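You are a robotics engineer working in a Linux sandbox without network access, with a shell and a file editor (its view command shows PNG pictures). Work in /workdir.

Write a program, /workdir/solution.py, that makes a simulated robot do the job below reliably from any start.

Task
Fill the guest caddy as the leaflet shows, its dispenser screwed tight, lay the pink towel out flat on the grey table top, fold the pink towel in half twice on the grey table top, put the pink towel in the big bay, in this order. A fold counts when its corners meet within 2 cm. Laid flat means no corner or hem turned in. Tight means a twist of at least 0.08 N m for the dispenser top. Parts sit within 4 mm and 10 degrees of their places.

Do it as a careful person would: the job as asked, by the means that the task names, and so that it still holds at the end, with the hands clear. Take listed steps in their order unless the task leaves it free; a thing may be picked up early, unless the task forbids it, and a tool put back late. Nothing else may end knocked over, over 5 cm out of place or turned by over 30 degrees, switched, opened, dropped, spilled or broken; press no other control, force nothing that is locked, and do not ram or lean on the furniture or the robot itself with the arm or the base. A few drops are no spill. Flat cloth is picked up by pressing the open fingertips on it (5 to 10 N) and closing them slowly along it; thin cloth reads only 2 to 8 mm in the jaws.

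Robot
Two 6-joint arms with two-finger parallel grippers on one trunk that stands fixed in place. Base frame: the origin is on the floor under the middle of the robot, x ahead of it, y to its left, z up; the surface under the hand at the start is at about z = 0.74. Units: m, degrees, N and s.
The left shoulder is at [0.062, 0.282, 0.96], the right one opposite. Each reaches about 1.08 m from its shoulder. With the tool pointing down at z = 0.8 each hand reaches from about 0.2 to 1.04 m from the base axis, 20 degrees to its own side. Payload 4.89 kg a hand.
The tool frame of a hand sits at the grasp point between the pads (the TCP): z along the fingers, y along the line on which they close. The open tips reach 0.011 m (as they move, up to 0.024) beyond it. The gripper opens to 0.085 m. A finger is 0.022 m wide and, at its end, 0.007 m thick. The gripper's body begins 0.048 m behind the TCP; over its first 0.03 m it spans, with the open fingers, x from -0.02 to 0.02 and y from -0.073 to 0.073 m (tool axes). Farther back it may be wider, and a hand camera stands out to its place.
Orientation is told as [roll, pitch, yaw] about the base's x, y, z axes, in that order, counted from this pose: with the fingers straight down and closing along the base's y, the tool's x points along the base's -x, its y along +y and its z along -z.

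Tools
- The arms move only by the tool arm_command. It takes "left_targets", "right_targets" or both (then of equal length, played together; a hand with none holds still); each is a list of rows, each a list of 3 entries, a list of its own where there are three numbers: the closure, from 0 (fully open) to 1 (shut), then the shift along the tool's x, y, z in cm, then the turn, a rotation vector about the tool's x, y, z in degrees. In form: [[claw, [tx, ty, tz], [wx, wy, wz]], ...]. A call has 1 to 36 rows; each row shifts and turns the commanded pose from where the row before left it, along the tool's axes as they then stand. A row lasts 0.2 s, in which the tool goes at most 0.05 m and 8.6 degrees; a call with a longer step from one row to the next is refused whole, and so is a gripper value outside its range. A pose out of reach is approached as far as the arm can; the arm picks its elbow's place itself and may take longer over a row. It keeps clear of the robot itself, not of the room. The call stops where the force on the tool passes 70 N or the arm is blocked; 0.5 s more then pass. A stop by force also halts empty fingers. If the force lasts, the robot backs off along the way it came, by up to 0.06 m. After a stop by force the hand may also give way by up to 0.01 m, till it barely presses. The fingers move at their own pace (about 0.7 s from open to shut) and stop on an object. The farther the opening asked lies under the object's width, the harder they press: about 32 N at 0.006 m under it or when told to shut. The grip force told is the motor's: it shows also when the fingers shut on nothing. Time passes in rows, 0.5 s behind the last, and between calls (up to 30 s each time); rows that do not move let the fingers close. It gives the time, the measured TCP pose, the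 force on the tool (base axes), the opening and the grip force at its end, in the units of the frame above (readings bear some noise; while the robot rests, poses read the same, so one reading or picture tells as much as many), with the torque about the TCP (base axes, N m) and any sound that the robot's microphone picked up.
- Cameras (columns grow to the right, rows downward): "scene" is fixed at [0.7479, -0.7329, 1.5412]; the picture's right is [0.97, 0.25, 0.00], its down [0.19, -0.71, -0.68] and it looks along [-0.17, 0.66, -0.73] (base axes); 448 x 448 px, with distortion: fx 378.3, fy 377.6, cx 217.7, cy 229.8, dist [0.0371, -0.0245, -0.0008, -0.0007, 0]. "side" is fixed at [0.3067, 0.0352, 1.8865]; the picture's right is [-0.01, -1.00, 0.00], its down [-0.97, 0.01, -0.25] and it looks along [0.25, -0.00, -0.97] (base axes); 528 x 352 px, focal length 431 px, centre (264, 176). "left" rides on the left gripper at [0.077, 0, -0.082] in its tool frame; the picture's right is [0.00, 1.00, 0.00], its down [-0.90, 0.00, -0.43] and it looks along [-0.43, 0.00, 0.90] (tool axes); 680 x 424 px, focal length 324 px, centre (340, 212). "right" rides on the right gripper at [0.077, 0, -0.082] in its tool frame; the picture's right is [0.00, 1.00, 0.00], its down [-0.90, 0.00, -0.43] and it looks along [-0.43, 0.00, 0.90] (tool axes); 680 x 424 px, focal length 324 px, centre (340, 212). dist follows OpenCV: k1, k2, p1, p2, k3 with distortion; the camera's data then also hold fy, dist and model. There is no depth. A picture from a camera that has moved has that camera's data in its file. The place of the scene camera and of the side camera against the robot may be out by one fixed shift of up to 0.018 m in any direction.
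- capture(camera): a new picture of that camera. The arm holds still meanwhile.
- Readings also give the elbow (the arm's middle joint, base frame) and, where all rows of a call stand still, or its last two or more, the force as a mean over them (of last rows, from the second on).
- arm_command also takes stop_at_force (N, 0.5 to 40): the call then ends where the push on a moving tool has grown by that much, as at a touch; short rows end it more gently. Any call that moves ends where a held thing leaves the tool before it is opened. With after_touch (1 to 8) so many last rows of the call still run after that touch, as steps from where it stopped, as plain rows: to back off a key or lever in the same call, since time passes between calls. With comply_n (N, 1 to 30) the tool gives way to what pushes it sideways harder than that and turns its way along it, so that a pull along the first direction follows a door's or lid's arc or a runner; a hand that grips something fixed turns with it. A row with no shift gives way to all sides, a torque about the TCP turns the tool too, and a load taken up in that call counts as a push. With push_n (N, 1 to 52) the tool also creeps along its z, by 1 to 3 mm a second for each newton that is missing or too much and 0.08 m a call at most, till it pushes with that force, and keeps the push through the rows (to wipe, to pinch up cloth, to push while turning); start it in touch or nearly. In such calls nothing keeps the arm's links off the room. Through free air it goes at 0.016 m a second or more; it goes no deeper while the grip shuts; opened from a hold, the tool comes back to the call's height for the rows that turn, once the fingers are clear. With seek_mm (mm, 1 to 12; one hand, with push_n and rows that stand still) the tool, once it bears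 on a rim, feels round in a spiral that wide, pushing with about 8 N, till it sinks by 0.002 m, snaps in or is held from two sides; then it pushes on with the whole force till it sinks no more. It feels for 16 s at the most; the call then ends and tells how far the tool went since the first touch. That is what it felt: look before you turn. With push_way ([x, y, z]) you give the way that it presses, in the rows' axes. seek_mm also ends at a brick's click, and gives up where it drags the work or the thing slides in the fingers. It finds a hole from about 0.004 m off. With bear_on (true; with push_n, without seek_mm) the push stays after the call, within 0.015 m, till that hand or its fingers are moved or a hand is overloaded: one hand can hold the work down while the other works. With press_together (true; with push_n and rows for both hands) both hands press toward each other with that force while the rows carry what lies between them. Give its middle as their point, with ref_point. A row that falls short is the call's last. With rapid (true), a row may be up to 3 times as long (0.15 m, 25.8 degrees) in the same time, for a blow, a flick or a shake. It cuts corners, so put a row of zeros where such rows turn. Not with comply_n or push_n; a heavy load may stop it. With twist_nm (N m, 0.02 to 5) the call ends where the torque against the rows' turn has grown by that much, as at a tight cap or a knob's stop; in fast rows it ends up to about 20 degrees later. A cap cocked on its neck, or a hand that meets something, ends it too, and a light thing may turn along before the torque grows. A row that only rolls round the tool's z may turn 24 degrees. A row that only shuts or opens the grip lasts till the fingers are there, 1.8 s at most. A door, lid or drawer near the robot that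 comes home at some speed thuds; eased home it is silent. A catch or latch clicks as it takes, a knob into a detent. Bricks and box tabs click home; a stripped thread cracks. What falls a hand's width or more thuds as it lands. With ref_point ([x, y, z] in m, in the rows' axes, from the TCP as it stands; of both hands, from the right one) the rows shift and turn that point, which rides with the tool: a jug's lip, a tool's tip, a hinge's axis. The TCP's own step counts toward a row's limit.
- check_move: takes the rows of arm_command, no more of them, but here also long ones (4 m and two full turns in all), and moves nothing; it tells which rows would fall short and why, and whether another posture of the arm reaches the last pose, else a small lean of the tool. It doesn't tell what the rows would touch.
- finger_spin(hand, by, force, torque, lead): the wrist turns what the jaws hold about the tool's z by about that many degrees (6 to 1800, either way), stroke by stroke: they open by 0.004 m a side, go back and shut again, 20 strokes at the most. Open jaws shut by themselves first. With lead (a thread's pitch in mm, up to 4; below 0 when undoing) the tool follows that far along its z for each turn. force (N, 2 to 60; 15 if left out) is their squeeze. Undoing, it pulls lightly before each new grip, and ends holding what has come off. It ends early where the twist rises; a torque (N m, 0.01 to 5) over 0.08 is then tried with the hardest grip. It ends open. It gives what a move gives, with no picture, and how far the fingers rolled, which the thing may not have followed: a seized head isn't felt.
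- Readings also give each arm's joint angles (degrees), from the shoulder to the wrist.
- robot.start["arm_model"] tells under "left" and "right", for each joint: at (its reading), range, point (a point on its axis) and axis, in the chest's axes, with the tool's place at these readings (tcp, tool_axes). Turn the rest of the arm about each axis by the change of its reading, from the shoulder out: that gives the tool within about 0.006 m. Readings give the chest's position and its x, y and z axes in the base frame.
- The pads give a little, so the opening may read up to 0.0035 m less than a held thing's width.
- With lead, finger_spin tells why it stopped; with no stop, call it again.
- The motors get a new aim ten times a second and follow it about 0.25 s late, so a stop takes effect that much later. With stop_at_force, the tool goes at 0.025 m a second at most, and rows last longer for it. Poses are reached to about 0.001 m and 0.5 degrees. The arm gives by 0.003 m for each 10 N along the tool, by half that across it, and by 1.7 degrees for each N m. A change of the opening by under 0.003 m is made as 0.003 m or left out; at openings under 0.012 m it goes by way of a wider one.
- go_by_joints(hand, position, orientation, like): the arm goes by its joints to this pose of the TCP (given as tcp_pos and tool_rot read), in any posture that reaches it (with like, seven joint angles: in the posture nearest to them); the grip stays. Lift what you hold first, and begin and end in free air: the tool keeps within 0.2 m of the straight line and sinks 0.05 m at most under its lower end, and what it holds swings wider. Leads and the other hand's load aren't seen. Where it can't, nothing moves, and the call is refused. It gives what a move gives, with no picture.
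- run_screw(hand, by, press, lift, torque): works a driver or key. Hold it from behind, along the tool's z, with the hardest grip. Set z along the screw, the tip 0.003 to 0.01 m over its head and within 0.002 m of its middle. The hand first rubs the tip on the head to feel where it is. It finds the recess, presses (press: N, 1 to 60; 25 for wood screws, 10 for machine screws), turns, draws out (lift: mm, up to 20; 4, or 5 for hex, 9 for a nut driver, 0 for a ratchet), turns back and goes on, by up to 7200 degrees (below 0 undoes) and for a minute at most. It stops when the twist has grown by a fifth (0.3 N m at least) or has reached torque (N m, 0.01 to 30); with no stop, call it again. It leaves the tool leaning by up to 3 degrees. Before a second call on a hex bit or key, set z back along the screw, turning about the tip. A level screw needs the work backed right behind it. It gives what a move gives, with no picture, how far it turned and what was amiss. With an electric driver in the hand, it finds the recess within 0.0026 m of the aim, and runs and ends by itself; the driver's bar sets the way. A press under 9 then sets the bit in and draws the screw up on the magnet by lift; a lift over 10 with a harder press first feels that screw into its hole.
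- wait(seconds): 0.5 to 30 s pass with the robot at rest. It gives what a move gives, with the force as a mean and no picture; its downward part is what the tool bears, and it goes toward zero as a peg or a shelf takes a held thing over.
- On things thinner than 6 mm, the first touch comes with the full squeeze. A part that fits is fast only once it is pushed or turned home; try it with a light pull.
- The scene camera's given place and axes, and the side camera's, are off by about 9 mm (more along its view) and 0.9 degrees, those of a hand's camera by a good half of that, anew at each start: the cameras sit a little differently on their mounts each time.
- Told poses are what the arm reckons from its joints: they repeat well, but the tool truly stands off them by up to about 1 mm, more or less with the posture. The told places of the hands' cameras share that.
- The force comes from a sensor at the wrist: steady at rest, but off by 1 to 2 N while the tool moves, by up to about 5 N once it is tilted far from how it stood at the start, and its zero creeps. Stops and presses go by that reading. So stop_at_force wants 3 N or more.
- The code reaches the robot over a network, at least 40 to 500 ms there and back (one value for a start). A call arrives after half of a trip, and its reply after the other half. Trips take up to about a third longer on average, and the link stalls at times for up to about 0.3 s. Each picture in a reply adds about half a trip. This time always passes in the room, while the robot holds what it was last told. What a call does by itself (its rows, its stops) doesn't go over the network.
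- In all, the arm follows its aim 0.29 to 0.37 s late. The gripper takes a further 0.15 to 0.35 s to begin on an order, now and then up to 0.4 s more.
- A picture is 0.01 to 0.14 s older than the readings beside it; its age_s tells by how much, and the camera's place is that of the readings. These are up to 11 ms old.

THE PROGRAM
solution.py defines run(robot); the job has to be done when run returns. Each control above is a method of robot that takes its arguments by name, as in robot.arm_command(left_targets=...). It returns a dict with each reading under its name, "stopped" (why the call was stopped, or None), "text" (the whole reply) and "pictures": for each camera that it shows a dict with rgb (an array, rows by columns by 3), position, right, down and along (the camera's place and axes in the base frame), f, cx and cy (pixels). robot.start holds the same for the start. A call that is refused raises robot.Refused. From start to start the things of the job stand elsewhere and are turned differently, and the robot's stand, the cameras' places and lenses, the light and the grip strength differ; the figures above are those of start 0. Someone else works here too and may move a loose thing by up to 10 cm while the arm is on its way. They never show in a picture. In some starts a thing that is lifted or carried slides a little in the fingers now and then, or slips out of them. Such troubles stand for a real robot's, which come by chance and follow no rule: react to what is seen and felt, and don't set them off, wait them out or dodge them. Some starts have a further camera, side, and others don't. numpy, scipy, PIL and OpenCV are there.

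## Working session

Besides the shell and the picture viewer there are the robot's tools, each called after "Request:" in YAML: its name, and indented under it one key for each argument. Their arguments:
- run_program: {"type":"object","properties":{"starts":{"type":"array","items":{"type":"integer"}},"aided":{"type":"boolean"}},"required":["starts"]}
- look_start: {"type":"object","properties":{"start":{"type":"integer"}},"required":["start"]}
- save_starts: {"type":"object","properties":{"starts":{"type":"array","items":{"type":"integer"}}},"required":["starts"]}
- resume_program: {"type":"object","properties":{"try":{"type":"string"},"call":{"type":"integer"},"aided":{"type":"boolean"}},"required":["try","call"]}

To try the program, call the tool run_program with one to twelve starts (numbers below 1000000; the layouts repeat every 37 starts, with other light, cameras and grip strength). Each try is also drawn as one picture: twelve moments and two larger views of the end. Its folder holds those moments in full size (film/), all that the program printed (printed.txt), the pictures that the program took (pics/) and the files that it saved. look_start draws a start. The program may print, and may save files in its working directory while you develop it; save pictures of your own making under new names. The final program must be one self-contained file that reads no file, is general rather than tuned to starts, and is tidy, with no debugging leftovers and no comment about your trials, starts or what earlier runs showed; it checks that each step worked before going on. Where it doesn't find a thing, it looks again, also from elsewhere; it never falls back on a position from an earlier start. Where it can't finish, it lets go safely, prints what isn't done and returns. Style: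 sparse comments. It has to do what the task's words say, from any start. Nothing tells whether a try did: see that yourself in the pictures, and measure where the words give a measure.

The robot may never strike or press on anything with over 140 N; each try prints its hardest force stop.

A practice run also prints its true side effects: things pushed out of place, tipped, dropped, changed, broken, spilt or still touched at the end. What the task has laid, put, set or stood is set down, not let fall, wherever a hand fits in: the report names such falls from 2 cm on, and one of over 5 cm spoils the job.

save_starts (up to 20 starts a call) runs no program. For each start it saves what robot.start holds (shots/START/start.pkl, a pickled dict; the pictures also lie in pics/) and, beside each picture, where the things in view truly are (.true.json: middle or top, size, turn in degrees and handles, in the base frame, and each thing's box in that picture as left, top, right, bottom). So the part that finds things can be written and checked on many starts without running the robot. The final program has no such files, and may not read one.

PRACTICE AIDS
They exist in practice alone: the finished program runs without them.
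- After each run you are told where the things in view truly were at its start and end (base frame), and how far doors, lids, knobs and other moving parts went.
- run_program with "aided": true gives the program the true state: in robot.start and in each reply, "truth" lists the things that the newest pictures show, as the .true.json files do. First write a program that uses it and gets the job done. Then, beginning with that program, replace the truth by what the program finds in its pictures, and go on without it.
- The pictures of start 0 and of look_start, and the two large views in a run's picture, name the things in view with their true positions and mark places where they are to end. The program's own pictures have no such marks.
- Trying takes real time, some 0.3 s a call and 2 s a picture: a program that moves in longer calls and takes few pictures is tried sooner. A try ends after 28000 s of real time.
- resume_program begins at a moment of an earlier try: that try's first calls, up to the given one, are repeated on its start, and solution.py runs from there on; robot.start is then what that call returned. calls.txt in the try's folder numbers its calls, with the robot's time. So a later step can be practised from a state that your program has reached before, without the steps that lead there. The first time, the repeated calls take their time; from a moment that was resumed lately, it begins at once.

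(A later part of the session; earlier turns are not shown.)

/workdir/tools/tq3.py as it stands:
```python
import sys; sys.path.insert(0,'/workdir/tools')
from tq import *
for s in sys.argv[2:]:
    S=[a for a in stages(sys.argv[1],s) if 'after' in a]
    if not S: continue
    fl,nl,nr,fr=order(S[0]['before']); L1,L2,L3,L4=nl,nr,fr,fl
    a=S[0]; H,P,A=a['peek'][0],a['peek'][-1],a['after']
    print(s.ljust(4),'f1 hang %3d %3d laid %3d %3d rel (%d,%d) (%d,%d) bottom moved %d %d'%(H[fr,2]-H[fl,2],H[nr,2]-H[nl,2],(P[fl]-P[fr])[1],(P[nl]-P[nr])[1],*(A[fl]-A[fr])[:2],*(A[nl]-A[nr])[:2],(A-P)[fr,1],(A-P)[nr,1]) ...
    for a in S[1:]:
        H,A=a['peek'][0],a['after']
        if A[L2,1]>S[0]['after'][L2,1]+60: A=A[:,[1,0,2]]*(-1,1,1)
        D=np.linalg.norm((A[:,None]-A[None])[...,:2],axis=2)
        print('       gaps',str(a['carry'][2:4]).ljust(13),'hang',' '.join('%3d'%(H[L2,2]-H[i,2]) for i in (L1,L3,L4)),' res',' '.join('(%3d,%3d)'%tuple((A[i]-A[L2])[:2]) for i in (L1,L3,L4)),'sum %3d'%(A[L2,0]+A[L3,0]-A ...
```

Request:
run_program:
  starts: [17,54,91,128,165,202,16,53,90,33,70,107]
  aided: true

```text
start 17: the program ran to its end; ended at 368 s after 146 calls; force stops 0; side effects: none; picture: runs/026_start17/film.png
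truly, at the start (base frame, m): square dispenser bottle middle [0.724, -0.418, 0.765], turned -95.0 degrees; round guest jar middle [0.5, -0.495, 0.779], turned 90.0 degrees; wooden jar lid middle [0.505, -0.405, 0.763], turned 90.0 degrees; oblong soap holder middle [0.47, -0.654, 0.751], turned 77.0 degrees; yellow guest soap middle [0.37, -0.403, 0.764], turned -51.0 degrees; dispenser top middle [0.696, -0.515, 0.754], turned -3.0 degrees; pink towel middle [0.528, -0.225, 0.759], its own corners [[0.567, -0.34, 0.745], [0.612, -0.237, 0.751], [0.643, -0.104, 0.743], [0.534, -0.307, 0.8]], 30% lying open; grey table top top [0.695, -0.1, 0.74], turned -90.0 degrees; big bay top [0.495, 0.136, 0.746], turned -90.0 degrees; guest caddy middle [0.495, 0.18, 0.755], turned -90.0 degrees; guest set board middle [0.495, -0.45, 0.782], turned -90.0 degrees; blue t-shirt middle [0.683, -0.706, 0.772], its own corners (two of the hem, then the upper outer ends) [[0.604, -0.71, 0.741], [0.676, -0.702, 0.741], [0.732, -0.804, 0.741], [0.628, -0.629, 0.741]], the middle of its top edge [0.767, -0.729, 0.745], 21% lying open
truly, at the end (base frame, m): square dispenser bottle middle [0.724, -0.418, 0.765], turned -95.0 degrees; round guest jar middle [0.5, -0.523, 0.779], turned 90.0 degrees; wooden jar lid middle [0.505, -0.433, 0.763], turned 90.0 degrees; oblong soap holder middle [0.47, -0.654, 0.751], turned 77.0 degrees; yellow guest soap middle [0.37, -0.43, 0.764], turned -52.0 degrees; dispenser top middle [0.687, -0.517, 0.755], turned 56.0 degrees; pink towel middle [0.495, 0.188, 0.759], its own corners [[0.587, 0.116, 0.762], [0.574, 0.106, 0.755], [0.593, 0.113, 0.751], [0.595, 0.13, 0.768]], 26% lying open; grey table top top [0.695, -0.1, 0.74], turned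 -90.0 degrees; big bay top [0.494, 0.17, 0.746], turned -90.0 degrees; guest set board middle [0.495, -0.478, 0.782], turned -90.0 degrees; guest caddy middle [0.494, 0.214, 0.755], turned -90.0 degrees; blue t-shirt middle [0.683, -0.706, 0.772], its own corners (two of the hem, then the upper outer ends) [[0.604, -0.71, 0.741], [0.676, -0.702, 0.741], [0.732, -0.804, 0.741], [0.628, -0.629, 0.741]], the middle of its top edge [0.767, -0.729, 0.745], 21% lying open; caddy leaflet middle [0.882, -0.068, 0.873], turned -95.0 degrees

start 54: the program ran to its end; ended at 314 s after 129 calls; force stops 0; side effects: none; picture: runs/026_start54/film.png
truly, at the start (base frame, m): square dispenser bottle middle [0.724, -0.418, 0.765], turned -95.0 degrees; round guest jar middle [0.5, -0.495, 0.779], turned 90.0 degrees; wooden jar lid middle [0.505, -0.405, 0.763], turned 90.0 degrees; oblong soap holder middle [0.47, -0.654, 0.751], turned 77.0 degrees; yellow guest soap middle [0.37, -0.403, 0.764], turned -51.0 degrees; dispenser top middle [0.696, -0.515, 0.754], turned -3.0 degrees; pink towel middle [0.528, -0.225, 0.759], its own corners [[0.567, -0.34, 0.745], [0.612, -0.237, 0.751], [0.643, -0.104, 0.743], [0.534, -0.307, 0.8]], 30% lying open; grey table top top [0.695, -0.1, 0.74], turned -90.0 degrees; big bay top [0.495, 0.136, 0.746], turned -90.0 degrees; caddy leaflet middle [0.882, -0.068, 0.873], turned -95.0 degrees; guest caddy middle [0.495, 0.18, 0.755], turned -90.0 degrees; guest set board middle [0.495, -0.45, 0.782], turned -90.0 degrees
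truly, at the end (base frame, m): square dispenser bottle middle [0.724, -0.418, 0.765], turned -95.0 degrees; round guest jar middle [0.5, -0.525, 0.779], turned 90.0 degrees; wooden jar lid middle [0.505, -0.436, 0.763], turned 90.0 degrees; oblong soap holder middle [0.47, -0.654, 0.751], turned 77.0 degrees; yellow guest soap middle [0.37, -0.433, 0.764], turned -52.0 degrees; dispenser top middle [0.687, -0.518, 0.755], turned 57.0 degrees; pink towel middle [0.485, 0.222, 0.767], its own corners [[0.418, 0.084, 0.749], [0.461, 0.087, 0.752], [0.604, 0.177, 0.749], [0.593, 0.182, 0.755]], 33% lying open; grey table top top [0.695, -0.1, 0.74], turned -90.0 degrees; big bay top [0.495, 0.17, 0.746], turned -90.0 degrees; guest set board middle [0.495, -0.481, 0.782], turned -90.0 degrees; guest caddy middle [0.495, 0.214, 0.755], turned -90.0 degrees; blue t-shirt middle [0.683, -0.706, 0.772], its own corners (two of the hem, then the upper outer ends) [[0.604, -0.71, 0.741], [0.676, -0.702, 0.741], [0.732, -0.804, 0.741], [0.628, -0.629, 0.741]], the middle of its top edge [0.767, -0.729, 0.745], 21% lying open; caddy leaflet middle [0.882, -0.068, 0.873], turned -95.0 degrees

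start 91: the program ran to its end; ended at 247 s after 106 calls; force stops 0; side effects: none; picture: runs/026_start91/film.png
truly, at the start (base frame, m): square dispenser bottle middle [0.724, -0.418, 0.765], turned -95.0 degrees; round guest jar middle [0.5, -0.495, 0.779], turned 90.0 degrees; wooden jar lid middle [0.505, -0.405, 0.763], turned 90.0 degrees; oblong soap holder middle [0.47, -0.654, 0.751], turned 77.0 degrees; yellow guest soap middle [0.37, -0.403, 0.764], turned -51.0 degrees; dispenser top middle [0.696, -0.515, 0.754], turned -3.0 degrees; pink towel middle [0.528, -0.225, 0.759], its own corners [[0.567, -0.34, 0.745], [0.612, -0.237, 0.751], [0.643, -0.104, 0.743], [0.534, -0.307, 0.8]], 30% lying open; grey table top top [0.695, -0.1, 0.74], turned -90.0 degrees; big bay top [0.495, 0.136, 0.746], turned -90.0 degrees; guest caddy middle [0.495, 0.18, 0.755], turned -90.0 degrees; caddy leaflet middle [0.882, -0.068, 0.873], turned -95.0 degrees; guest set board middle [0.495, -0.45, 0.782], turned -90.0 degrees
truly, at the end (base frame, m): square dispenser bottle middle [0.724, -0.418, 0.765], turned -95.0 degrees; round guest jar middle [0.5, -0.524, 0.779], turned 90.0 degrees; wooden jar lid middle [0.505, -0.434, 0.763], turned 90.0 degrees; oblong soap holder middle [0.47, -0.654, 0.751], turned 77.0 degrees; yellow guest soap middle [0.37, -0.432, 0.764], turned -51.0 degrees; dispenser top middle [0.69, -0.524, 0.751], turned -28.0 degrees; pink towel middle [0.559, -0.2, 0.746], its own corners [[0.401, -0.386, 0.749], [0.667, -0.362, 0.746], [0.649, 0.035, 0.758], [0.684, -0.215, 0.745]], 66% lying open; grey table top top [0.695, -0.1, 0.74], turned -90.0 degrees; big bay top [0.495, 0.17, 0.746], turned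 -90.0 degrees; guest caddy middle [0.495, 0.214, 0.755], turned -90.0 degrees; caddy leaflet middle [0.882, -0.068, 0.873], turned -95.0 degrees
towel: the towel slipped

start 128: the program ran to its end; ended at 302 s after 124 calls; force stops 0; side effects: none; picture: runs/026_start128/film.png
truly, at the start (base frame, m): square dispenser bottle middle [0.724, -0.418, 0.765], turned -95.0 degrees; round guest jar middle [0.5, -0.495, 0.779], turned 90.0 degrees; wooden jar lid middle [0.505, -0.405, 0.763], turned 90.0 degrees; oblong soap holder middle [0.47, -0.654, 0.751], turned 77.0 degrees; yellow guest soap middle [0.37, -0.403, 0.764], turned -51.0 degrees; dispenser top middle [0.696, -0.515, 0.754], turned -3.0 degrees; pink towel middle [0.528, -0.225, 0.759], its own corners [[0.567, -0.34, 0.745], [0.612, -0.237, 0.751], [0.643, -0.104, 0.743], [0.534, -0.307, 0.8]], 30% lying open; grey table top top [0.695, -0.1, 0.74], turned -90.0 degrees; big bay top [0.495, 0.136, 0.746], turned -90.0 degrees; guest caddy middle [0.495, 0.18, 0.755], turned -90.0 degrees; guest set board middle [0.495, -0.45, 0.782], turned -90.0 degrees; caddy leaflet middle [0.882, -0.068, 0.873], turned -95.0 degrees
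truly, at the end (base frame, m): square dispenser bottle middle [0.724, -0.418, 0.765], turned -95.0 degrees; round guest jar middle [0.499, -0.525, 0.779], turned 90.0 degrees; wooden jar lid middle [0.504, -0.435, 0.763], turned 90.0 degrees; oblong soap holder middle [0.47, -0.654, 0.751], turned 77.0 degrees; yellow guest soap middle [0.369, -0.432, 0.764], turned -52.0 degrees; dispenser top middle [0.685, -0.52, 0.755], turned 45.0 degrees; pink towel middle [0.495, 0.179, 0.758], its own corners [[0.58, 0.105, 0.76], [0.591, 0.108, 0.755], [0.597, 0.108, 0.749], [0.59, 0.12, 0.769]], 26% lying open; grey table top top [0.695, -0.1, 0.74], turned -90.0 degrees; big bay top [0.495, 0.17, 0.746], turned -90.0 degrees; guest set board middle [0.494, -0.48, 0.782], turned -90.0 degrees; guest caddy middle [0.495, 0.214, 0.755], turned -90.0 degrees; blue t-shirt middle [0.683, -0.706, 0.772], its own corners (two of the hem, then the upper outer ends) [[0.604, -0.71, 0.741], [0.676, -0.702, 0.741], [0.732, -0.804, 0.741], [0.628, -0.629, 0.741]], the middle of its top edge [0.767, -0.729, 0.745], 21% lying open; caddy leaflet middle [0.882, -0.068, 0.873], turned -95.0 degrees

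start 165: the program ran to its end; ended at 401 s after 152 calls; force stops 0; side effects: none; picture: runs/026_start165/film.png
truly, at the start (base frame, m): square dispenser bottle middle [0.724, -0.418, 0.765], turned -95.0 degrees; round guest jar middle [0.5, -0.495, 0.779], turned 90.0 degrees; wooden jar lid middle [0.505, -0.405, 0.763], turned 90.0 degrees; oblong soap holder middle [0.47, -0.654, 0.751], turned 77.0 degrees; yellow guest soap middle [0.37, -0.403, 0.764], turned -51.0 degrees; dispenser top middle [0.696, -0.515, 0.754], turned -3.0 degrees; pink towel middle [0.528, -0.225, 0.759], its own corners [[0.567, -0.34, 0.745], [0.612, -0.237, 0.751], [0.643, -0.104, 0.743], [0.534, -0.307, 0.8]], 30% lying open; grey table top top [0.695, -0.1, 0.74], turned -90.0 degrees; big bay top [0.495, 0.136, 0.746], turned -90.0 degrees; guest set board middle [0.495, -0.45, 0.782], turned -90.0 degrees; caddy leaflet middle [0.882, -0.068, 0.873], turned -95.0 degrees; guest caddy middle [0.495, 0.18, 0.755], turned -90.0 degrees
truly, at the end (base frame, m): square dispenser bottle middle [0.724, -0.418, 0.765], turned -95.0 degrees; round guest jar middle [0.5, -0.523, 0.779], turned 90.0 degrees; wooden jar lid middle [0.505, -0.434, 0.763], turned 90.0 degrees; oblong soap holder middle [0.47, -0.654, 0.751], turned 77.0 degrees; yellow guest soap middle [0.37, -0.431, 0.764], turned -52.0 degrees; dispenser top middle [0.687, -0.518, 0.755], turned 57.0 degrees; pink towel middle [0.489, 0.186, 0.759], its own corners [[0.578, 0.113, 0.761], [0.572, 0.113, 0.755], [0.58, 0.11, 0.749], [0.594, 0.122, 0.766]], 25% lying open; grey table top top [0.695, -0.1, 0.74], turned -90.0 degrees; big bay top [0.495, 0.171, 0.746], turned -90.0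 degrees; guest set board middle [0.495, -0.479, 0.782], turned -90.0 degrees; guest caddy middle [0.495, 0.215, 0.755], turned -90.0 degrees; blue t-shirt middle [0.683, -0.706, 0.772], its own corners (two of the hem, then the upper outer ends) [[0.604, -0.71, 0.741], [0.676, -0.702, 0.741], [0.732, -0.804, 0.741], [0.628, -0.629, 0.741]], the middle of its top edge [0.767, -0.729, 0.745], 21% lying open; caddy leaflet middle [0.882, -0.068, 0.873], turned -95.0 degrees

start 202: the program ran to its end; ended at 335 s after 118 calls; force stops 0; side effects: none; picture: runs/026_start202/film.png
truly, at the start (base frame, m): square dispenser bottle middle [0.724, -0.418, 0.765], turned -95.0 degrees; round guest jar middle [0.5, -0.495, 0.779], turned 90.0 degrees; wooden jar lid middle [0.505, -0.405, 0.763], turned 90.0 degrees; oblong soap holder middle [0.47, -0.654, 0.751], turned 77.0 degrees; yellow guest soap middle [0.37, -0.403, 0.764], turned -51.0 degrees; dispenser top middle [0.696, -0.515, 0.754], turned -3.0 degrees; pink towel middle [0.528, -0.225, 0.759], its own corners [[0.567, -0.34, 0.745], [0.612, -0.237, 0.751], [0.643, -0.104, 0.743], [0.534, -0.307, 0.8]], 30% lying open; grey table top top [0.695, -0.1, 0.74], turned -90.0 degrees; big bay top [0.495, 0.136, 0.746], turned -90.0 degrees; guest caddy middle [0.495, 0.18, 0.755], turned -90.0 degrees; caddy leaflet middle [0.882, -0.068, 0.873], turned -95.0 degrees; guest set board middle [0.495, -0.45, 0.782], turned -90.0 degrees
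truly, at the end (base frame, m): square dispenser bottle middle [0.724, -0.418, 0.765], turned -95.0 degrees; round guest jar middle [0.5, -0.523, 0.779], turned 90.0 degrees; wooden jar lid middle [0.504, -0.434, 0.763], turned 90.0 degrees; oblong soap holder middle [0.47, -0.654, 0.751], turned 77.0 degrees; yellow guest soap middle [0.369, -0.432, 0.764], turned -51.0 degrees; dispenser top middle [0.691, -0.524, 0.751], turned -30.0 degrees; pink towel middle [0.476, 0.245, 0.769], its own corners [[0.377, 0.134, 0.752], [0.386, 0.139, 0.749], [0.584, 0.237, 0.749], [0.582, 0.187, 0.749]], 31% lying open; grey table top top [0.695, -0.1, 0.74], turned -90.0 degrees; big bay top [0.493, 0.188, 0.746], turned -91.0 degrees; guest set board middle [0.494, -0.479, 0.782], turned -90.0 degrees; guest caddy middle [0.494, 0.232, 0.755], turned -91.0 degrees; blue t-shirt middle [0.683, -0.706, 0.772], its own corners (two of the hem, then the upper outer ends) [[0.604, -0.71, 0.741], [0.676, -0.702, 0.741], [0.732, -0.804, 0.741], [0.628, -0.629, 0.741]], the middle of its top edge [0.767, -0.729, 0.745], 21% lying open; caddy leaflet middle [0.882, -0.068, 0.873], turned -95.0 degrees

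start 16: the program ran to its end; ended at 370 s after 146 calls; force stops 0; side effects: none; picture: runs/026_start16/film.png
truly, at the start (base frame, m): square dispenser bottle middle [0.677, -0.445, 0.785], turned -70.0 degrees; round guest jar middle [0.439, -0.494, 0.779], turned 90.0 degrees; wooden jar lid middle [0.48, -0.404, 0.763], turned -134.0 degrees; oblong soap holder middle [0.372, -0.62, 0.751], turned -75.0 degrees; yellow guest soap middle [0.342, -0.426, 0.764], turned -107.0 degrees; dispenser top middle [0.569, -0.371, 0.774], turned 16.0 degrees; pink towel middle [0.477, -0.157, 0.76], its own corners [[0.499, -0.278, 0.744], [0.577, -0.151, 0.759], [0.609, -0.058, 0.744], [0.458, -0.243, 0.797]], 31% lying open; grey table top top [0.645, -0.1, 0.74], turned -90.0 degrees; big bay top [0.445, 0.136, 0.746], turned -90.0 degrees; caddy leaflet middle [0.743, -0.09, 0.873], turned -88.0 degrees; guest caddy middle [0.445, 0.18, 0.755], turned -90.0 degrees; guest set board middle [0.434, -0.449, 0.782], turned -90.0 degrees
truly, at the end (base frame, m): square dispenser bottle middle [0.677, -0.445, 0.785], turned -70.0 degrees; round guest jar middle [0.439, -0.523, 0.779], turned 90.0 degrees; wooden jar lid middle [0.48, -0.434, 0.763], turned -134.0 degrees; oblong soap holder middle [0.372, -0.62, 0.751], turned -75.0 degrees; yellow guest soap middle [0.342, -0.455, 0.764], turned -107.0 degrees; dispenser top middle [0.567, -0.402, 0.774], turned 45.0 degrees; pink towel middle [0.444, 0.187, 0.758], its own corners [[0.537, 0.118, 0.762], [0.539, 0.12, 0.754], [0.543, 0.123, 0.749], [0.547, 0.13, 0.768]], 26% lying open; grey table top top [0.645, -0.1, 0.74], turned -90.0 degrees; big bay top [0.444, 0.17, 0.746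], turned -90.0 degrees; guest set board middle [0.434, -0.479, 0.782], turned -90.0 degrees; guest caddy middle [0.444, 0.214, 0.755], turned -90.0 degrees; blue t-shirt middle [0.633, -0.706, 0.772], its own corners (two of the hem, then the upper outer ends) [[0.554, -0.71, 0.741], [0.626, -0.702, 0.741], [0.682, -0.804, 0.741], [0.578, -0.629, 0.741]], the middle of its top edge [0.717, -0.729, 0.745], 21% lying open; caddy leaflet middle [0.743, -0.09, 0.873], turned -88.0 degrees

start 53: the program ran to its end; ended at 377 s after 141 calls; force stops 0; side effects: none; picture: runs/026_start53/film.png
truly, at the start (base frame, m): square dispenser bottle middle [0.677, -0.445, 0.785], turned -70.0 degrees; round guest jar middle [0.439, -0.494, 0.779], turned 90.0 degrees; wooden jar lid middle [0.48, -0.404, 0.763], turned -134.0 degrees; oblong soap holder middle [0.372, -0.62, 0.751], turned -75.0 degrees; yellow guest soap middle [0.342, -0.426, 0.764], turned -107.0 degrees; dispenser top middle [0.569, -0.371, 0.774], turned 16.0 degrees; pink towel middle [0.477, -0.157, 0.76], its own corners [[0.499, -0.278, 0.744], [0.577, -0.151, 0.759], [0.609, -0.058, 0.744], [0.458, -0.243, 0.797]], 31% lying open; grey table top top [0.645, -0.1, 0.74], turned -90.0 degrees; big bay top [0.445, 0.136, 0.746], turned -90.0 degrees; caddy leaflet middle [0.743, -0.09, 0.873], turned -88.0 degrees; guest caddy middle [0.445, 0.18, 0.755], turned -90.0 degrees; guest set board middle [0.434, -0.449, 0.782], turned -90.0 degrees
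truly, at the end (base frame, m): square dispenser bottle middle [0.677, -0.445, 0.785], turned -70.0 degrees; round guest jar middle [0.44, -0.525, 0.779], turned 90.0 degrees; wooden jar lid middle [0.481, -0.436, 0.763], turned -134.0 degrees; oblong soap holder middle [0.372, -0.62, 0.751], turned -75.0 degrees; yellow guest soap middle [0.343, -0.457, 0.764], turned -108.0 degrees; dispenser top middle [0.567, -0.402, 0.774], turned 48.0 degrees; pink towel middle [0.444, 0.185, 0.758], its own corners [[0.538, 0.119, 0.764], [0.544, 0.124, 0.756], [0.549, 0.124, 0.749], [0.547, 0.134, 0.769]], 26% lying open; grey table top top [0.645, -0.1, 0.74], turned -90.0 degrees; big bay top [0.442, 0.188, 0.746], turned -87.0 degrees; guest set board middle [0.435, -0.481, 0.782], turned -90.0 degrees; guest caddy middle [0.44, 0.232, 0.755], turned -87.0 degrees; blue t-shirt middle [0.633, -0.706, 0.772], its own corners (two of the hem, then the upper outer ends) [[0.554, -0.71, 0.741], [0.626, -0.702, 0.741], [0.682, -0.804, 0.741], [0.578, -0.629, 0.741]], the middle of its top edge [0.717, -0.729, 0.745], 21% lying open; caddy leaflet middle [0.743, -0.09, 0.873], turned -88.0 degrees

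start 90: the program ran to its end; ended at 287 s after 118 calls; force stops 0; side effects: none; picture: runs/026_start90/film.png
truly, at the start (base frame, m): square dispenser bottle middle [0.677, -0.445, 0.785], turned -70.0 degrees; round guest jar middle [0.439, -0.494, 0.779], turned 90.0 degrees; wooden jar lid middle [0.48, -0.404, 0.763], turned -134.0 degrees; oblong soap holder middle [0.372, -0.62, 0.751], turned -75.0 degrees; yellow guest soap middle [0.342, -0.426, 0.764], turned -107.0 degrees; dispenser top middle [0.569, -0.371, 0.774], turned 16.0 degrees; pink towel middle [0.477, -0.157, 0.76], its own corners [[0.499, -0.278, 0.744], [0.577, -0.151, 0.759], [0.609, -0.058, 0.744], [0.458, -0.243, 0.797]], 31% lying open; grey table top top [0.645, -0.1, 0.74], turned -90.0 degrees; big bay top [0.445, 0.136, 0.746], turned -90.0 degrees; guest set board middle [0.434, -0.449, 0.782], turned -90.0 degrees; guest caddy middle [0.445, 0.18, 0.755], turned -90.0 degrees; blue t-shirt middle [0.633, -0.706, 0.772], its own corners (two of the hem, then the upper outer ends) [[0.554, -0.71, 0.741], [0.626, -0.702, 0.741], [0.682, -0.804, 0.741], [0.578, -0.629, 0.741]], the middle of its top edge [0.717, -0.729, 0.745], 21% lying open
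truly, at the end (base frame, m): square dispenser bottle middle [0.677, -0.445, 0.785], turned -70.0 degrees; round guest jar middle [0.439, -0.524, 0.779], turned 90.0 degrees; wooden jar lid middle [0.48, -0.435, 0.763], turned -134.0 degrees; oblong soap holder middle [0.372, -0.62, 0.751], turned -75.0 degrees; yellow guest soap middle [0.342, -0.457, 0.764], turned -107.0 degrees; dispenser top middle [0.566, -0.403, 0.774], turned 44.0 degrees; pink towel middle [0.445, 0.177, 0.758], its own corners [[0.539, 0.113, 0.76], [0.551, 0.117, 0.755], [0.554, 0.118, 0.749], [0.547, 0.127, 0.769]], 27% lying open; grey table top top [0.645, -0.1, 0.74], turned -90.0 degrees; big bay top [0.445, 0.171, 0.746], turned -90.0 degrees; guest set board middle [0.434, -0.48, 0.782], turned -90.0 degrees; guest caddy middle [0.445, 0.215, 0.755], turned -90.0 degrees; blue t-shirt middle [0.633, -0.706, 0.772], its own corners (two of the hem, then the upper outer ends) [[0.554, -0.71, 0.741], [0.626, -0.702, 0.741], [0.682, -0.804, 0.741], [0.578, -0.629, 0.741]], the middle of its top edge [0.717, -0.729, 0.745], 21% lying open; caddy leaflet middle [0.743, -0.09, 0.873], turned -88.0 degrees

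start 33: the program ran to its end; ended at 266 s after 111 calls; force stops 0; side effects: guest towel is still touched; picture: runs/026_start33/film.png
truly, at the start (base frame, m): square dispenser bottle middle [0.522, -0.487, 0.794], turned 77.0 degrees; round guest jar middle [0.616, -0.445, 0.779], turned 93.0 degrees; wooden jar lid middle [0.616, -0.355, 0.763], turned 93.0 degrees; oblong soap holder middle [0.793, -0.347, 0.757], turned 65.0 degrees; yellow guest soap middle [0.698, -0.464, 0.764], turned -96.0 degrees; dispenser top middle [0.43, -0.325, 0.762], turned -155.0 degrees; pink towel middle [0.618, -0.184, 0.759], its own corners [[0.652, -0.306, 0.745], [0.736, -0.185, 0.743], [0.746, -0.079, 0.744], [0.601, -0.272, 0.794]], 32% lying open; grey table top top [0.795, -0.05, 0.74], turned -90.0 degrees; big bay top [0.595, 0.186, 0.746], turned -90.0 degrees; guest caddy middle [0.595, 0.23, 0.755], turned -90.0 degrees; guest set board middle [0.608, -0.401, 0.782], turned -87.0 degrees; caddy leaflet middle [0.907, -0.043, 0.873], turned -77.0 degrees
truly, at the end (base frame, m): square dispenser bottle middle [0.515, -0.51, 0.794], turned 73.0 degrees; round guest jar middle [0.611, -0.474, 0.779], turned 90.0 degrees; wooden jar lid middle [0.615, -0.385, 0.763], turned 91.0 degrees; oblong soap holder middle [0.79, -0.376, 0.757], turned 77.0 degrees; yellow guest soap middle [0.692, -0.496, 0.764], turned -98.0 degrees; dispenser top middle [0.438, -0.352, 0.76], turned -116.0 degrees; pink towel middle [0.645, -0.108, 0.756], its own corners [[0.745, -0.047, 0.747], [0.616, -0.108, 0.743], [0.668, 0.015, 0.744], [0.672, 0.012, 0.756]], 28% lying open; grey table top top [0.795, -0.05, 0.74], turned -90.0 degrees; big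 bay top [0.595, 0.219, 0.746], turned -90.0 degrees; guest set board middle [0.605, -0.43, 0.782], turned -89.0 degrees; guest caddy middle [0.595, 0.263, 0.755], turned -90.0 degrees; caddy leaflet middle [0.907, -0.043, 0.873], turned -77.0 degrees

start 70: the program ran to its end; ended at 294 s after 124 calls; force stops 0; side effects: none; picture: runs/026_start70/film.png
truly, at the start (base frame, m): square dispenser bottle middle [0.522, -0.487, 0.794], turned 77.0 degrees; round guest jar middle [0.616, -0.445, 0.779], turned 93.0 degrees; wooden jar lid middle [0.616, -0.355, 0.763], turned 93.0 degrees; oblong soap holder middle [0.793, -0.347, 0.757], turned 65.0 degrees; yellow guest soap middle [0.698, -0.464, 0.764], turned -96.0 degrees; dispenser top middle [0.43, -0.325, 0.762], turned -155.0 degrees; pink towel middle [0.618, -0.184, 0.759], its own corners [[0.652, -0.306, 0.745], [0.736, -0.185, 0.743], [0.746, -0.079, 0.744], [0.601, -0.272, 0.794]], 32% lying open; grey table top top [0.795, -0.05, 0.74], turned -90.0 degrees; big bay top [0.595, 0.186, 0.746], turned -90.0 degrees; guest caddy middle [0.595, 0.23, 0.755], turned -90.0 degrees; guest set board middle [0.608, -0.401, 0.782], turned -87.0 degrees; caddy leaflet middle [0.907, -0.043, 0.873], turned -77.0 degrees
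truly, at the end (base frame, m): square dispenser bottle middle [0.514, -0.51, 0.794], turned 73.0 degrees; round guest jar middle [0.61, -0.474, 0.779], turned 90.0 degrees; wooden jar lid middle [0.615, -0.385, 0.763], turned 90.0 degrees; oblong soap holder middle [0.79, -0.377, 0.757], turned 75.0 degrees; yellow guest soap middle [0.691, -0.496, 0.764], turned -98.0 degrees; dispenser top middle [0.444, -0.33, 0.753], turned -32.0 degrees; pink towel middle [0.592, 0.226, 0.76], its own corners [[0.688, 0.166, 0.761], [0.686, 0.167, 0.755], [0.674, 0.135, 0.749], [0.697, 0.18, 0.767]], 26% lying open; grey table top top [0.795, -0.05, 0.74], turned -90.0 degrees; big bay top [0.596, 0.219, 0.746], turned -90.0 degrees; guest set board middle [0.605, -0.43, 0.782], turned -90.0 degrees; guest caddy middle [0.596, 0.263, 0.755], turned -90.0 degrees; blue t-shirt middle [0.783, -0.656, 0.772], its own corners (two of the hem, then the upper outer ends) [[0.704, -0.66, 0.741], [0.776, -0.652, 0.741], [0.832, -0.754, 0.741], [0.728, -0.579, 0.741]], the middle of its top edge [0.867, -0.679, 0.745], 21% lying open; caddy leaflet middle [0.907, -0.043, 0.873], turned -77.0 degrees

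start 107: the program ran to its end; ended at 328 s after 129 calls; force stops 0; side effects: none; picture: runs/026_start107/film.png
truly, at the start (base frame, m): square dispenser bottle middle [0.522, -0.487, 0.794], turned 77.0 degrees; round guest jar middle [0.616, -0.445, 0.779], turned 93.0 degrees; wooden jar lid middle [0.616, -0.355, 0.763], turned 93.0 degrees; oblong soap holder middle [0.793, -0.347, 0.757], turned 65.0 degrees; yellow guest soap middle [0.698, -0.464, 0.764], turned -96.0 degrees; dispenser top middle [0.43, -0.325, 0.762], turned -155.0 degrees; pink towel middle [0.618, -0.184, 0.759], its own corners [[0.652, -0.306, 0.745], [0.736, -0.185, 0.743], [0.746, -0.079, 0.744], [0.601, -0.272, 0.794]], 32% lying open; grey table top top [0.795, -0.05, 0.74], turned -90.0 degrees; big bay top [0.595, 0.186, 0.746], turned -90.0 degrees; guest caddy middle [0.595, 0.23, 0.755], turned -90.0 degrees; guest set board middle [0.608, -0.401, 0.782], turned -87.0 degrees; caddy leaflet middle [0.907, -0.043, 0.873], turned -77.0 degrees
truly, at the end (base frame, m): square dispenser bottle middle [0.512, -0.507, 0.794], turned 72.0 degrees; round guest jar middle [0.609, -0.473, 0.779], turned 89.0 degrees; wooden jar lid middle [0.614, -0.384, 0.763], turned 90.0 degrees; oblong soap holder middle [0.789, -0.376, 0.757], turned 78.0 degrees; yellow guest soap middle [0.69, -0.496, 0.764], turned -99.0 degrees; dispenser top middle [0.443, -0.334, 0.759], turned -95.0 degrees; pink towel middle [0.596, 0.231, 0.758], its own corners [[0.687, 0.167, 0.762], [0.696, 0.172, 0.758], [0.699, 0.156, 0.751], [0.691, 0.182, 0.769]], 28% lying open; grey table top top [0.795, -0.05, 0.74], turned -90.0 degrees; big bay top [0.594, 0.221, 0.746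], turned -91.0 degrees; guest set board middle [0.604, -0.429, 0.782], turned -90.0 degrees; guest caddy middle [0.595, 0.265, 0.755], turned -91.0 degrees; blue t-shirt middle [0.783, -0.656, 0.772], its own corners (two of the hem, then the upper outer ends) [[0.704, -0.66, 0.741], [0.776, -0.652, 0.741], [0.832, -0.754, 0.741], [0.728, -0.579, 0.741]], the middle of its top edge [0.867, -0.679, 0.745], 21% lying open; caddy leaflet middle [0.907, -0.043, 0.873], turned -77.0 degrees
```

```bash
cd /workdir; S="17 54 91 128 165 202 16 53 90 33 70 107"; python tools/tq3.py 026 $S;  grep "SHORT\|END\|FAILED\| close" runs/026_*/log.txt | cut -c9-200;  python tools/tf.py 026 $S | grep -v "^   \|^$" | cut -c1-260
```

```text
17   f1 hang  -1   1 laid   9  15 rel (1,10) (0,14) bottom moved -23 -22
       gaps [9.2, 8.0]    hang -12   3  -7  res (-32, 17) (  5,  3) ( -3, 11) sum  40 adj 36 max 39
       gaps [10.7, 10.7]  hang  -5  -3 -14  res (-12, 18) (  2,  6) ( -3, 13) sum  17 adj 21 max 21
       gaps [9.7, 10.7]   hang  -6 -17 -36  res (-13, 19) ( -8, 12) (-21, 25) sum  26 adj 23 max 32
       gaps [9.2, 10.7]   hang  -2 -18 -38  res ( -7, 19) (-10, 13) (-24, 21) sum  21 adj 20 max 31
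54   f1 hang   0   3 laid  14  10 rel (-5,14) (-7,9) bottom moved -23 -22
       gaps [4.3, 7.9]    hang -30   0 -27  res ( 18, 74) ( 95,-29) ( 40, 61) sum  37 adj 105 max 128
       gaps [6.5, 10.1]   hang -70   3 -70  res (-31,113) ( 67,-31) ( -7,104) sum 105 adj 153 max 174
       gaps [6.0, 10.8]   hang -59   8 -71  res (-53,128) ( 32,-16) (-47,126) sum 132 adj 162 max 167
       gaps [7.2, 6.0]    hang -95   0 -105  res (-90,143) (  3,-43) (-95,132) sum 188 adj 200 max 207
128  f1 hang   0   1 laid  16  10 rel (-4,15) (-7,10) bottom moved -22 -23
       gaps [4.8, 8.7]    hang -24   2 -27  res (-35, 24) (  8,  1) (-16, 22) sum  59 adj 42 max 48
       gaps [13.6, 12.4]  hang -16  -1 -31  res (-23, 18) (  2,  3) (-20, 20) sum  45 adj 29 max 29
       gaps [12.4, 10.8]  hang -22   1 -21  res (-29, 20) (  7, -5) ( -9,  7) sum  45 adj 35 max 43
       gaps [9.7, 11.3]   hang  10  -5 -27  res (  0,  6) (  3,-11) (-12, -1) sum  15 adj 18 max 18
165  f1 hang   0  -2 laid  18  12 rel (3,18) (0,12) bottom moved -23 -23
       gaps [8.7, 6.7]    hang  -8  -4 -14  res (-20, 15) (  4,  0) ( -3, 12) sum  27 adj 25 max 28
       gaps [8.4, 9.2]    hang  -4  -6 -27  res (-12, 13) (  9, -3) ( -6, 16) sum  27 adj 24 max 26
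       gaps [11.2, 10.9]  hang  -4  -3 -21  res (-12, 18) (  3,  0) (-11, 21) sum  26 adj 25 max 25
       gaps [8.4, 12.9]   hang  12  -9 -26  res (  3,  8) (  0,  6) ( -9, 22) sum   6 adj 18 max 23
202  f1 hang   2   1 laid  17  11 rel (-5,16) (-8,12) bottom moved -6 -6
       gaps [6.4, 8.0]    hang -24   2 -23  res ( 15, 79) (103,-20) ( 31, 66) sum  57 adj 112 max 132
       gaps [6.4, 12.8]   hang -57   7 -63  res (  9,112) ( 84, -1) ( 15,105) sum  60 adj 126 max 135
       gaps [6.8, 5.2]    hang -75  -1 -87  res (-35,156) ( 50,-26) (-30,155) sum 115 adj 197 max 200
       gaps [5.2, 8.4]    hang -57   7 -54  res (-98,198) (  5, -9) (-48,196) sum 151 adj 220 max 231
16   f1 hang   2   0 laid  13   7 rel (-3,12) (-5,7) bottom moved -22 -19
       gaps [8.7, 8.4]    hang  -9   3 -16  res (-25, 10) (  5,  2) (-15, 15) sum  45 adj 26 max 31
       gaps [9.1, 10.6]   hang   1  -5 -27  res ( -8,  7) (  2,  5) (-13, 17) sum  23 adj 19 max 21
       gaps [13.3, 12.9]  hang  -6   0 -21  res (-15, 16) (  5,  3) (-10, 15) sum  30 adj 21 max 23
       gaps [9.1, 9.5]    hang   9  -3 -24  res ( -3,  4) (  2, -2) (-10,  8) sum  15 adj 15 max 15
53   f1 hang   0  -2 laid  14   9 rel (1,12) (-3,9) bottom moved -22 -23
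       gaps [9.4, 8.6]    hang -10  -3 -21  res (-25, 13) (  2, -2) (-16, 11) sum  43 adj 28 max 30
       gaps [9.7, 10.1]   hang  -8  -2 -26  res (-21, 12) (  4, -5) (-12,  8) sum  37 adj 24 max 30
       gaps [10.1, 11.7]  hang -16  -4 -25  res (-20, 13) (  2, -4) (-14,  6) sum  36 adj 23 max 27
       gaps [8.6, 8.2]    hang   8  -7 -30  res (  0,  5) (  5, -6) (-10,  3) sum  15 adj 17 max 17
90   f1 hang   0   1 laid  15   5 rel (-5,15) (-8,6) bottom moved -6 -5
       gaps [9.2, 8.5]    hang  -7   1 -17  res (-19,  8) (  3, -1) ( -8,  8) sum  30 adj 20 max 23
       gaps [15.6, 9.9]   hang -13  -4 -22  res (-24, 15) (  4,  0) ( -9, 10) sum  37 adj 28 max 31
       gaps [9.2, 9.9]    hang   3  -1 -22  res ( -2,  4) (  5, -5) (-10,  6) sum  17 adj 18 max 18
       gaps [8.8, 8.2]    hang  10  -5 -29  res ( -1,  3) (  4,-12) (-10, -4) sum  15 adj 16 max 16
33   f1 hang  -2  -2 laid   9   9 rel (1,8) (1,9) bottom moved -26 1
       gaps [4.8, 7.2]    hang -27  -2 -33  res ( 59,122) (133, 52) ( 62,119) sum  12 adj 142 max 142
70   f1 hang   1   1 laid  11   8 rel (-5,10) (-8,7) bottom moved -22 -22
       gaps [10.0, 8.8]   hang  -6   5 -10  res (-20, 12) (  5,  2) ( -9, 11) sum  34 adj 23 max 26
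       gaps [12.8, 11.2]  hang   8   0 -23  res ( -4,  4) (  5,  0) (-11,  9) sum  20 adj 18 max 18
       gaps [17.2, 12.4]  hang  22  -2 -24  res ( 12, -3) (  3,  2) (-14, 14) sum   5 adj 31 max 31
       gaps [12.4, 13.6]  hang  41  -8 -34  res ( 32,-12) (  1,  2) (-13, 11) sum -18 adj 50 max 50
107  f1 hang  -1  -1 laid   7   9 rel (0,7) (0,8) bottom moved -9 -5
       gaps [9.4, 8.2]    hang  -9   2 -14  res (-23,  7) (  6,  1) ( -6,  8) sum  35 adj 24 max 29
       gaps [9.7, 10.5]   hang -11  -2 -22  res (-19, 11) (  3, -3) (-12,  4) sum  34 adj 21 max 26
       gaps [9.4, 8.6]    hang   7  -3 -25  res ( -9,  2) (  7,-10) (-10, -2) sum  26 adj 18 max 20
       gaps [10.1, 9.4]   hang  18  -5 -27  res ( 16,  3) (  5, -9) (-10, -5) sum  -1 adj 27 max 27
_start33/log.txt: 264 END the cloth could not be pinched
_start91/log.txt: 103 FAILED the towel slipped
_start91/log.txt: 246 END the towel could not be laid flat
17 {38 0.304} l2:4.4 t0.6 r0:6.3 (d.456) l3:6.1 (e.305) {118 0.785} l-1:6.7 r-1:7.1 (e.353) {147 0.881} l3:5.7 r0:5.7 (e.317) {176 1.022FLAT} l-1:4.4 r-1:6.7 l-1:10.1 r-1:8.4 l-1:12.4 r-1:12.8 l-1:10.7 r-1:11.5 l-1:10.1 r-1:11.5
54 {36 0.307} l2:4.8 t0.7 r0:4.1 (d.480) l3:4.1 (e.349) {112 1.027FLAT} l-1:4.3 r-1:4.8 l-1:6.5 r-1:8.4 l-1:4.3 r-1:12.5 l-1:8.4 l-1:10.8 r-1:11.5 l-1:9.1 r-1:8.4
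91 {36 0.304} l2:5.9 t2.5 t4.0 t0.5 r0:3.3 X[the towel slipped] {118 0.317} l2:5.3 t4.1 t4.8 t0.9 r0:3.6 (d.422) RF l2:6.3 r1:4.3 (e.315) {246 0.678}
128 {36 0.304} l2:6.0 t0.7 r0:6.4 (d.459) l3:6.4 (e.351) {114 1.020FLAT} l-1:6.4 r-1:4.8 l-1:7.6 r-1:8.7 l-1:14.5 r-1:14.5 l-1:13.1 r-1:11.5 l-1:9.9 r-1:14.0
165 {40 0.310} l2:5.6 t2.6 t0.6 r0:3.9 (d.464) l3:5.6 (e.348) {141 0.982} l3:5.6 r-1:7.3 (e.326) {171 0.953} l2:6.7 r1:5.6 (e.321) {200 1.033FLAT} l-1:5.3 r-1:5.9 l-1:10.1 r-1:7.6 l-1:8.7 r-1:9.5 l-1:11.2 r-1:11.5 l-1:9.2 r-1:14.8
202 {42 0.305} l2:6.0 t0.5 r0:4.4 (d.463) l3:4.4 (e.348) {128 1.026FLAT} l-1:4.4 r-1:7.2 l-1:7.6 r-1:8.4 l-1:8.4 r-1:14.9 l-1:7.2 r-1:6.8 l-1:8.4 r-1:12.4
16 {38 0.314} l2:7.2 t0.8 r0:5.7 (d.482) l3:6.5 (e.350) {120 1.022} l3:6.5 r0:6.5 (e.317) {149 1.027} l3:6.5 r0:6.8 (e.316) {178 1.020FLAT} l-1:6.8 r-1:4.6 l-1:9.5 r-1:8.4 l-1:12.9 r-1:12.5 l-1:13.7 r-1:15.2 l-1:9.5 r-1:12.2
53 {42 0.314} l2:3.9 t2.0 t0.7 r0:5.9 (d.401) l3:4.3 (e.401) {147 0.792} l2:4.3 r1:6.6 (e.288) {178 1.022FLAT} l-1:4.3 r-1:3.9 l-1:10.1 r-1:9.0 l-1:10.9 r-1:12.5 l-1:11.7 r-1:13.7 l-1:9.0 r-1:9.4
90 {36 0.313} l2:6.1 t0.4 r0:4.4 (d.468) l3:6.1 (e.349) {114 1.013FLAT} l-1:4.4 r-1:7.1 l-1:10.9 r-1:8.8 l-1:16.3 r-1:11.2 l-1:9.5 r-1:11.9 l-1:10.5 r-1:9.5
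33 {35 0.351} l2:4.3 t0.7 r0:4.1 (d.450) l3:4.1 (e.299) {113 0.912} l2:4.1 r1:4.3 (e.316) {140 1.029FLAT} l-1:4.1 r-1:4.1 l-1:6.7 r-1:8.9 l-1:8.9 r-1:2.9 r-1:0.5 r-1:3.1
70 {36 0.355} l2:6.4 t1.0 r0:11.6 (d.483) l3:6.8 (e.352) {112 1.045FLAT} l-1:7.2 r-1:7.6 l-1:12.4 r-1:11.6 l-1:13.6 r-1:14.4 l-1:18.4 r-1:18.4 l-1:13.2 r-1:17.6
107 {37 0.353} l2:6.2 t0.5 r0:6.6 (d.453) l3:5.9 (e.300) {117 0.912} l2:5.9 r1:5.5 (e.318) {145 1.034FLAT} l-1:4.3 r-1:6.2 l-1:10.5 r-1:8.2 l-1:10.9 r-1:11.7 l-1:9.4 r-1:10.1 l-1:11.7 r-1:12.1
```

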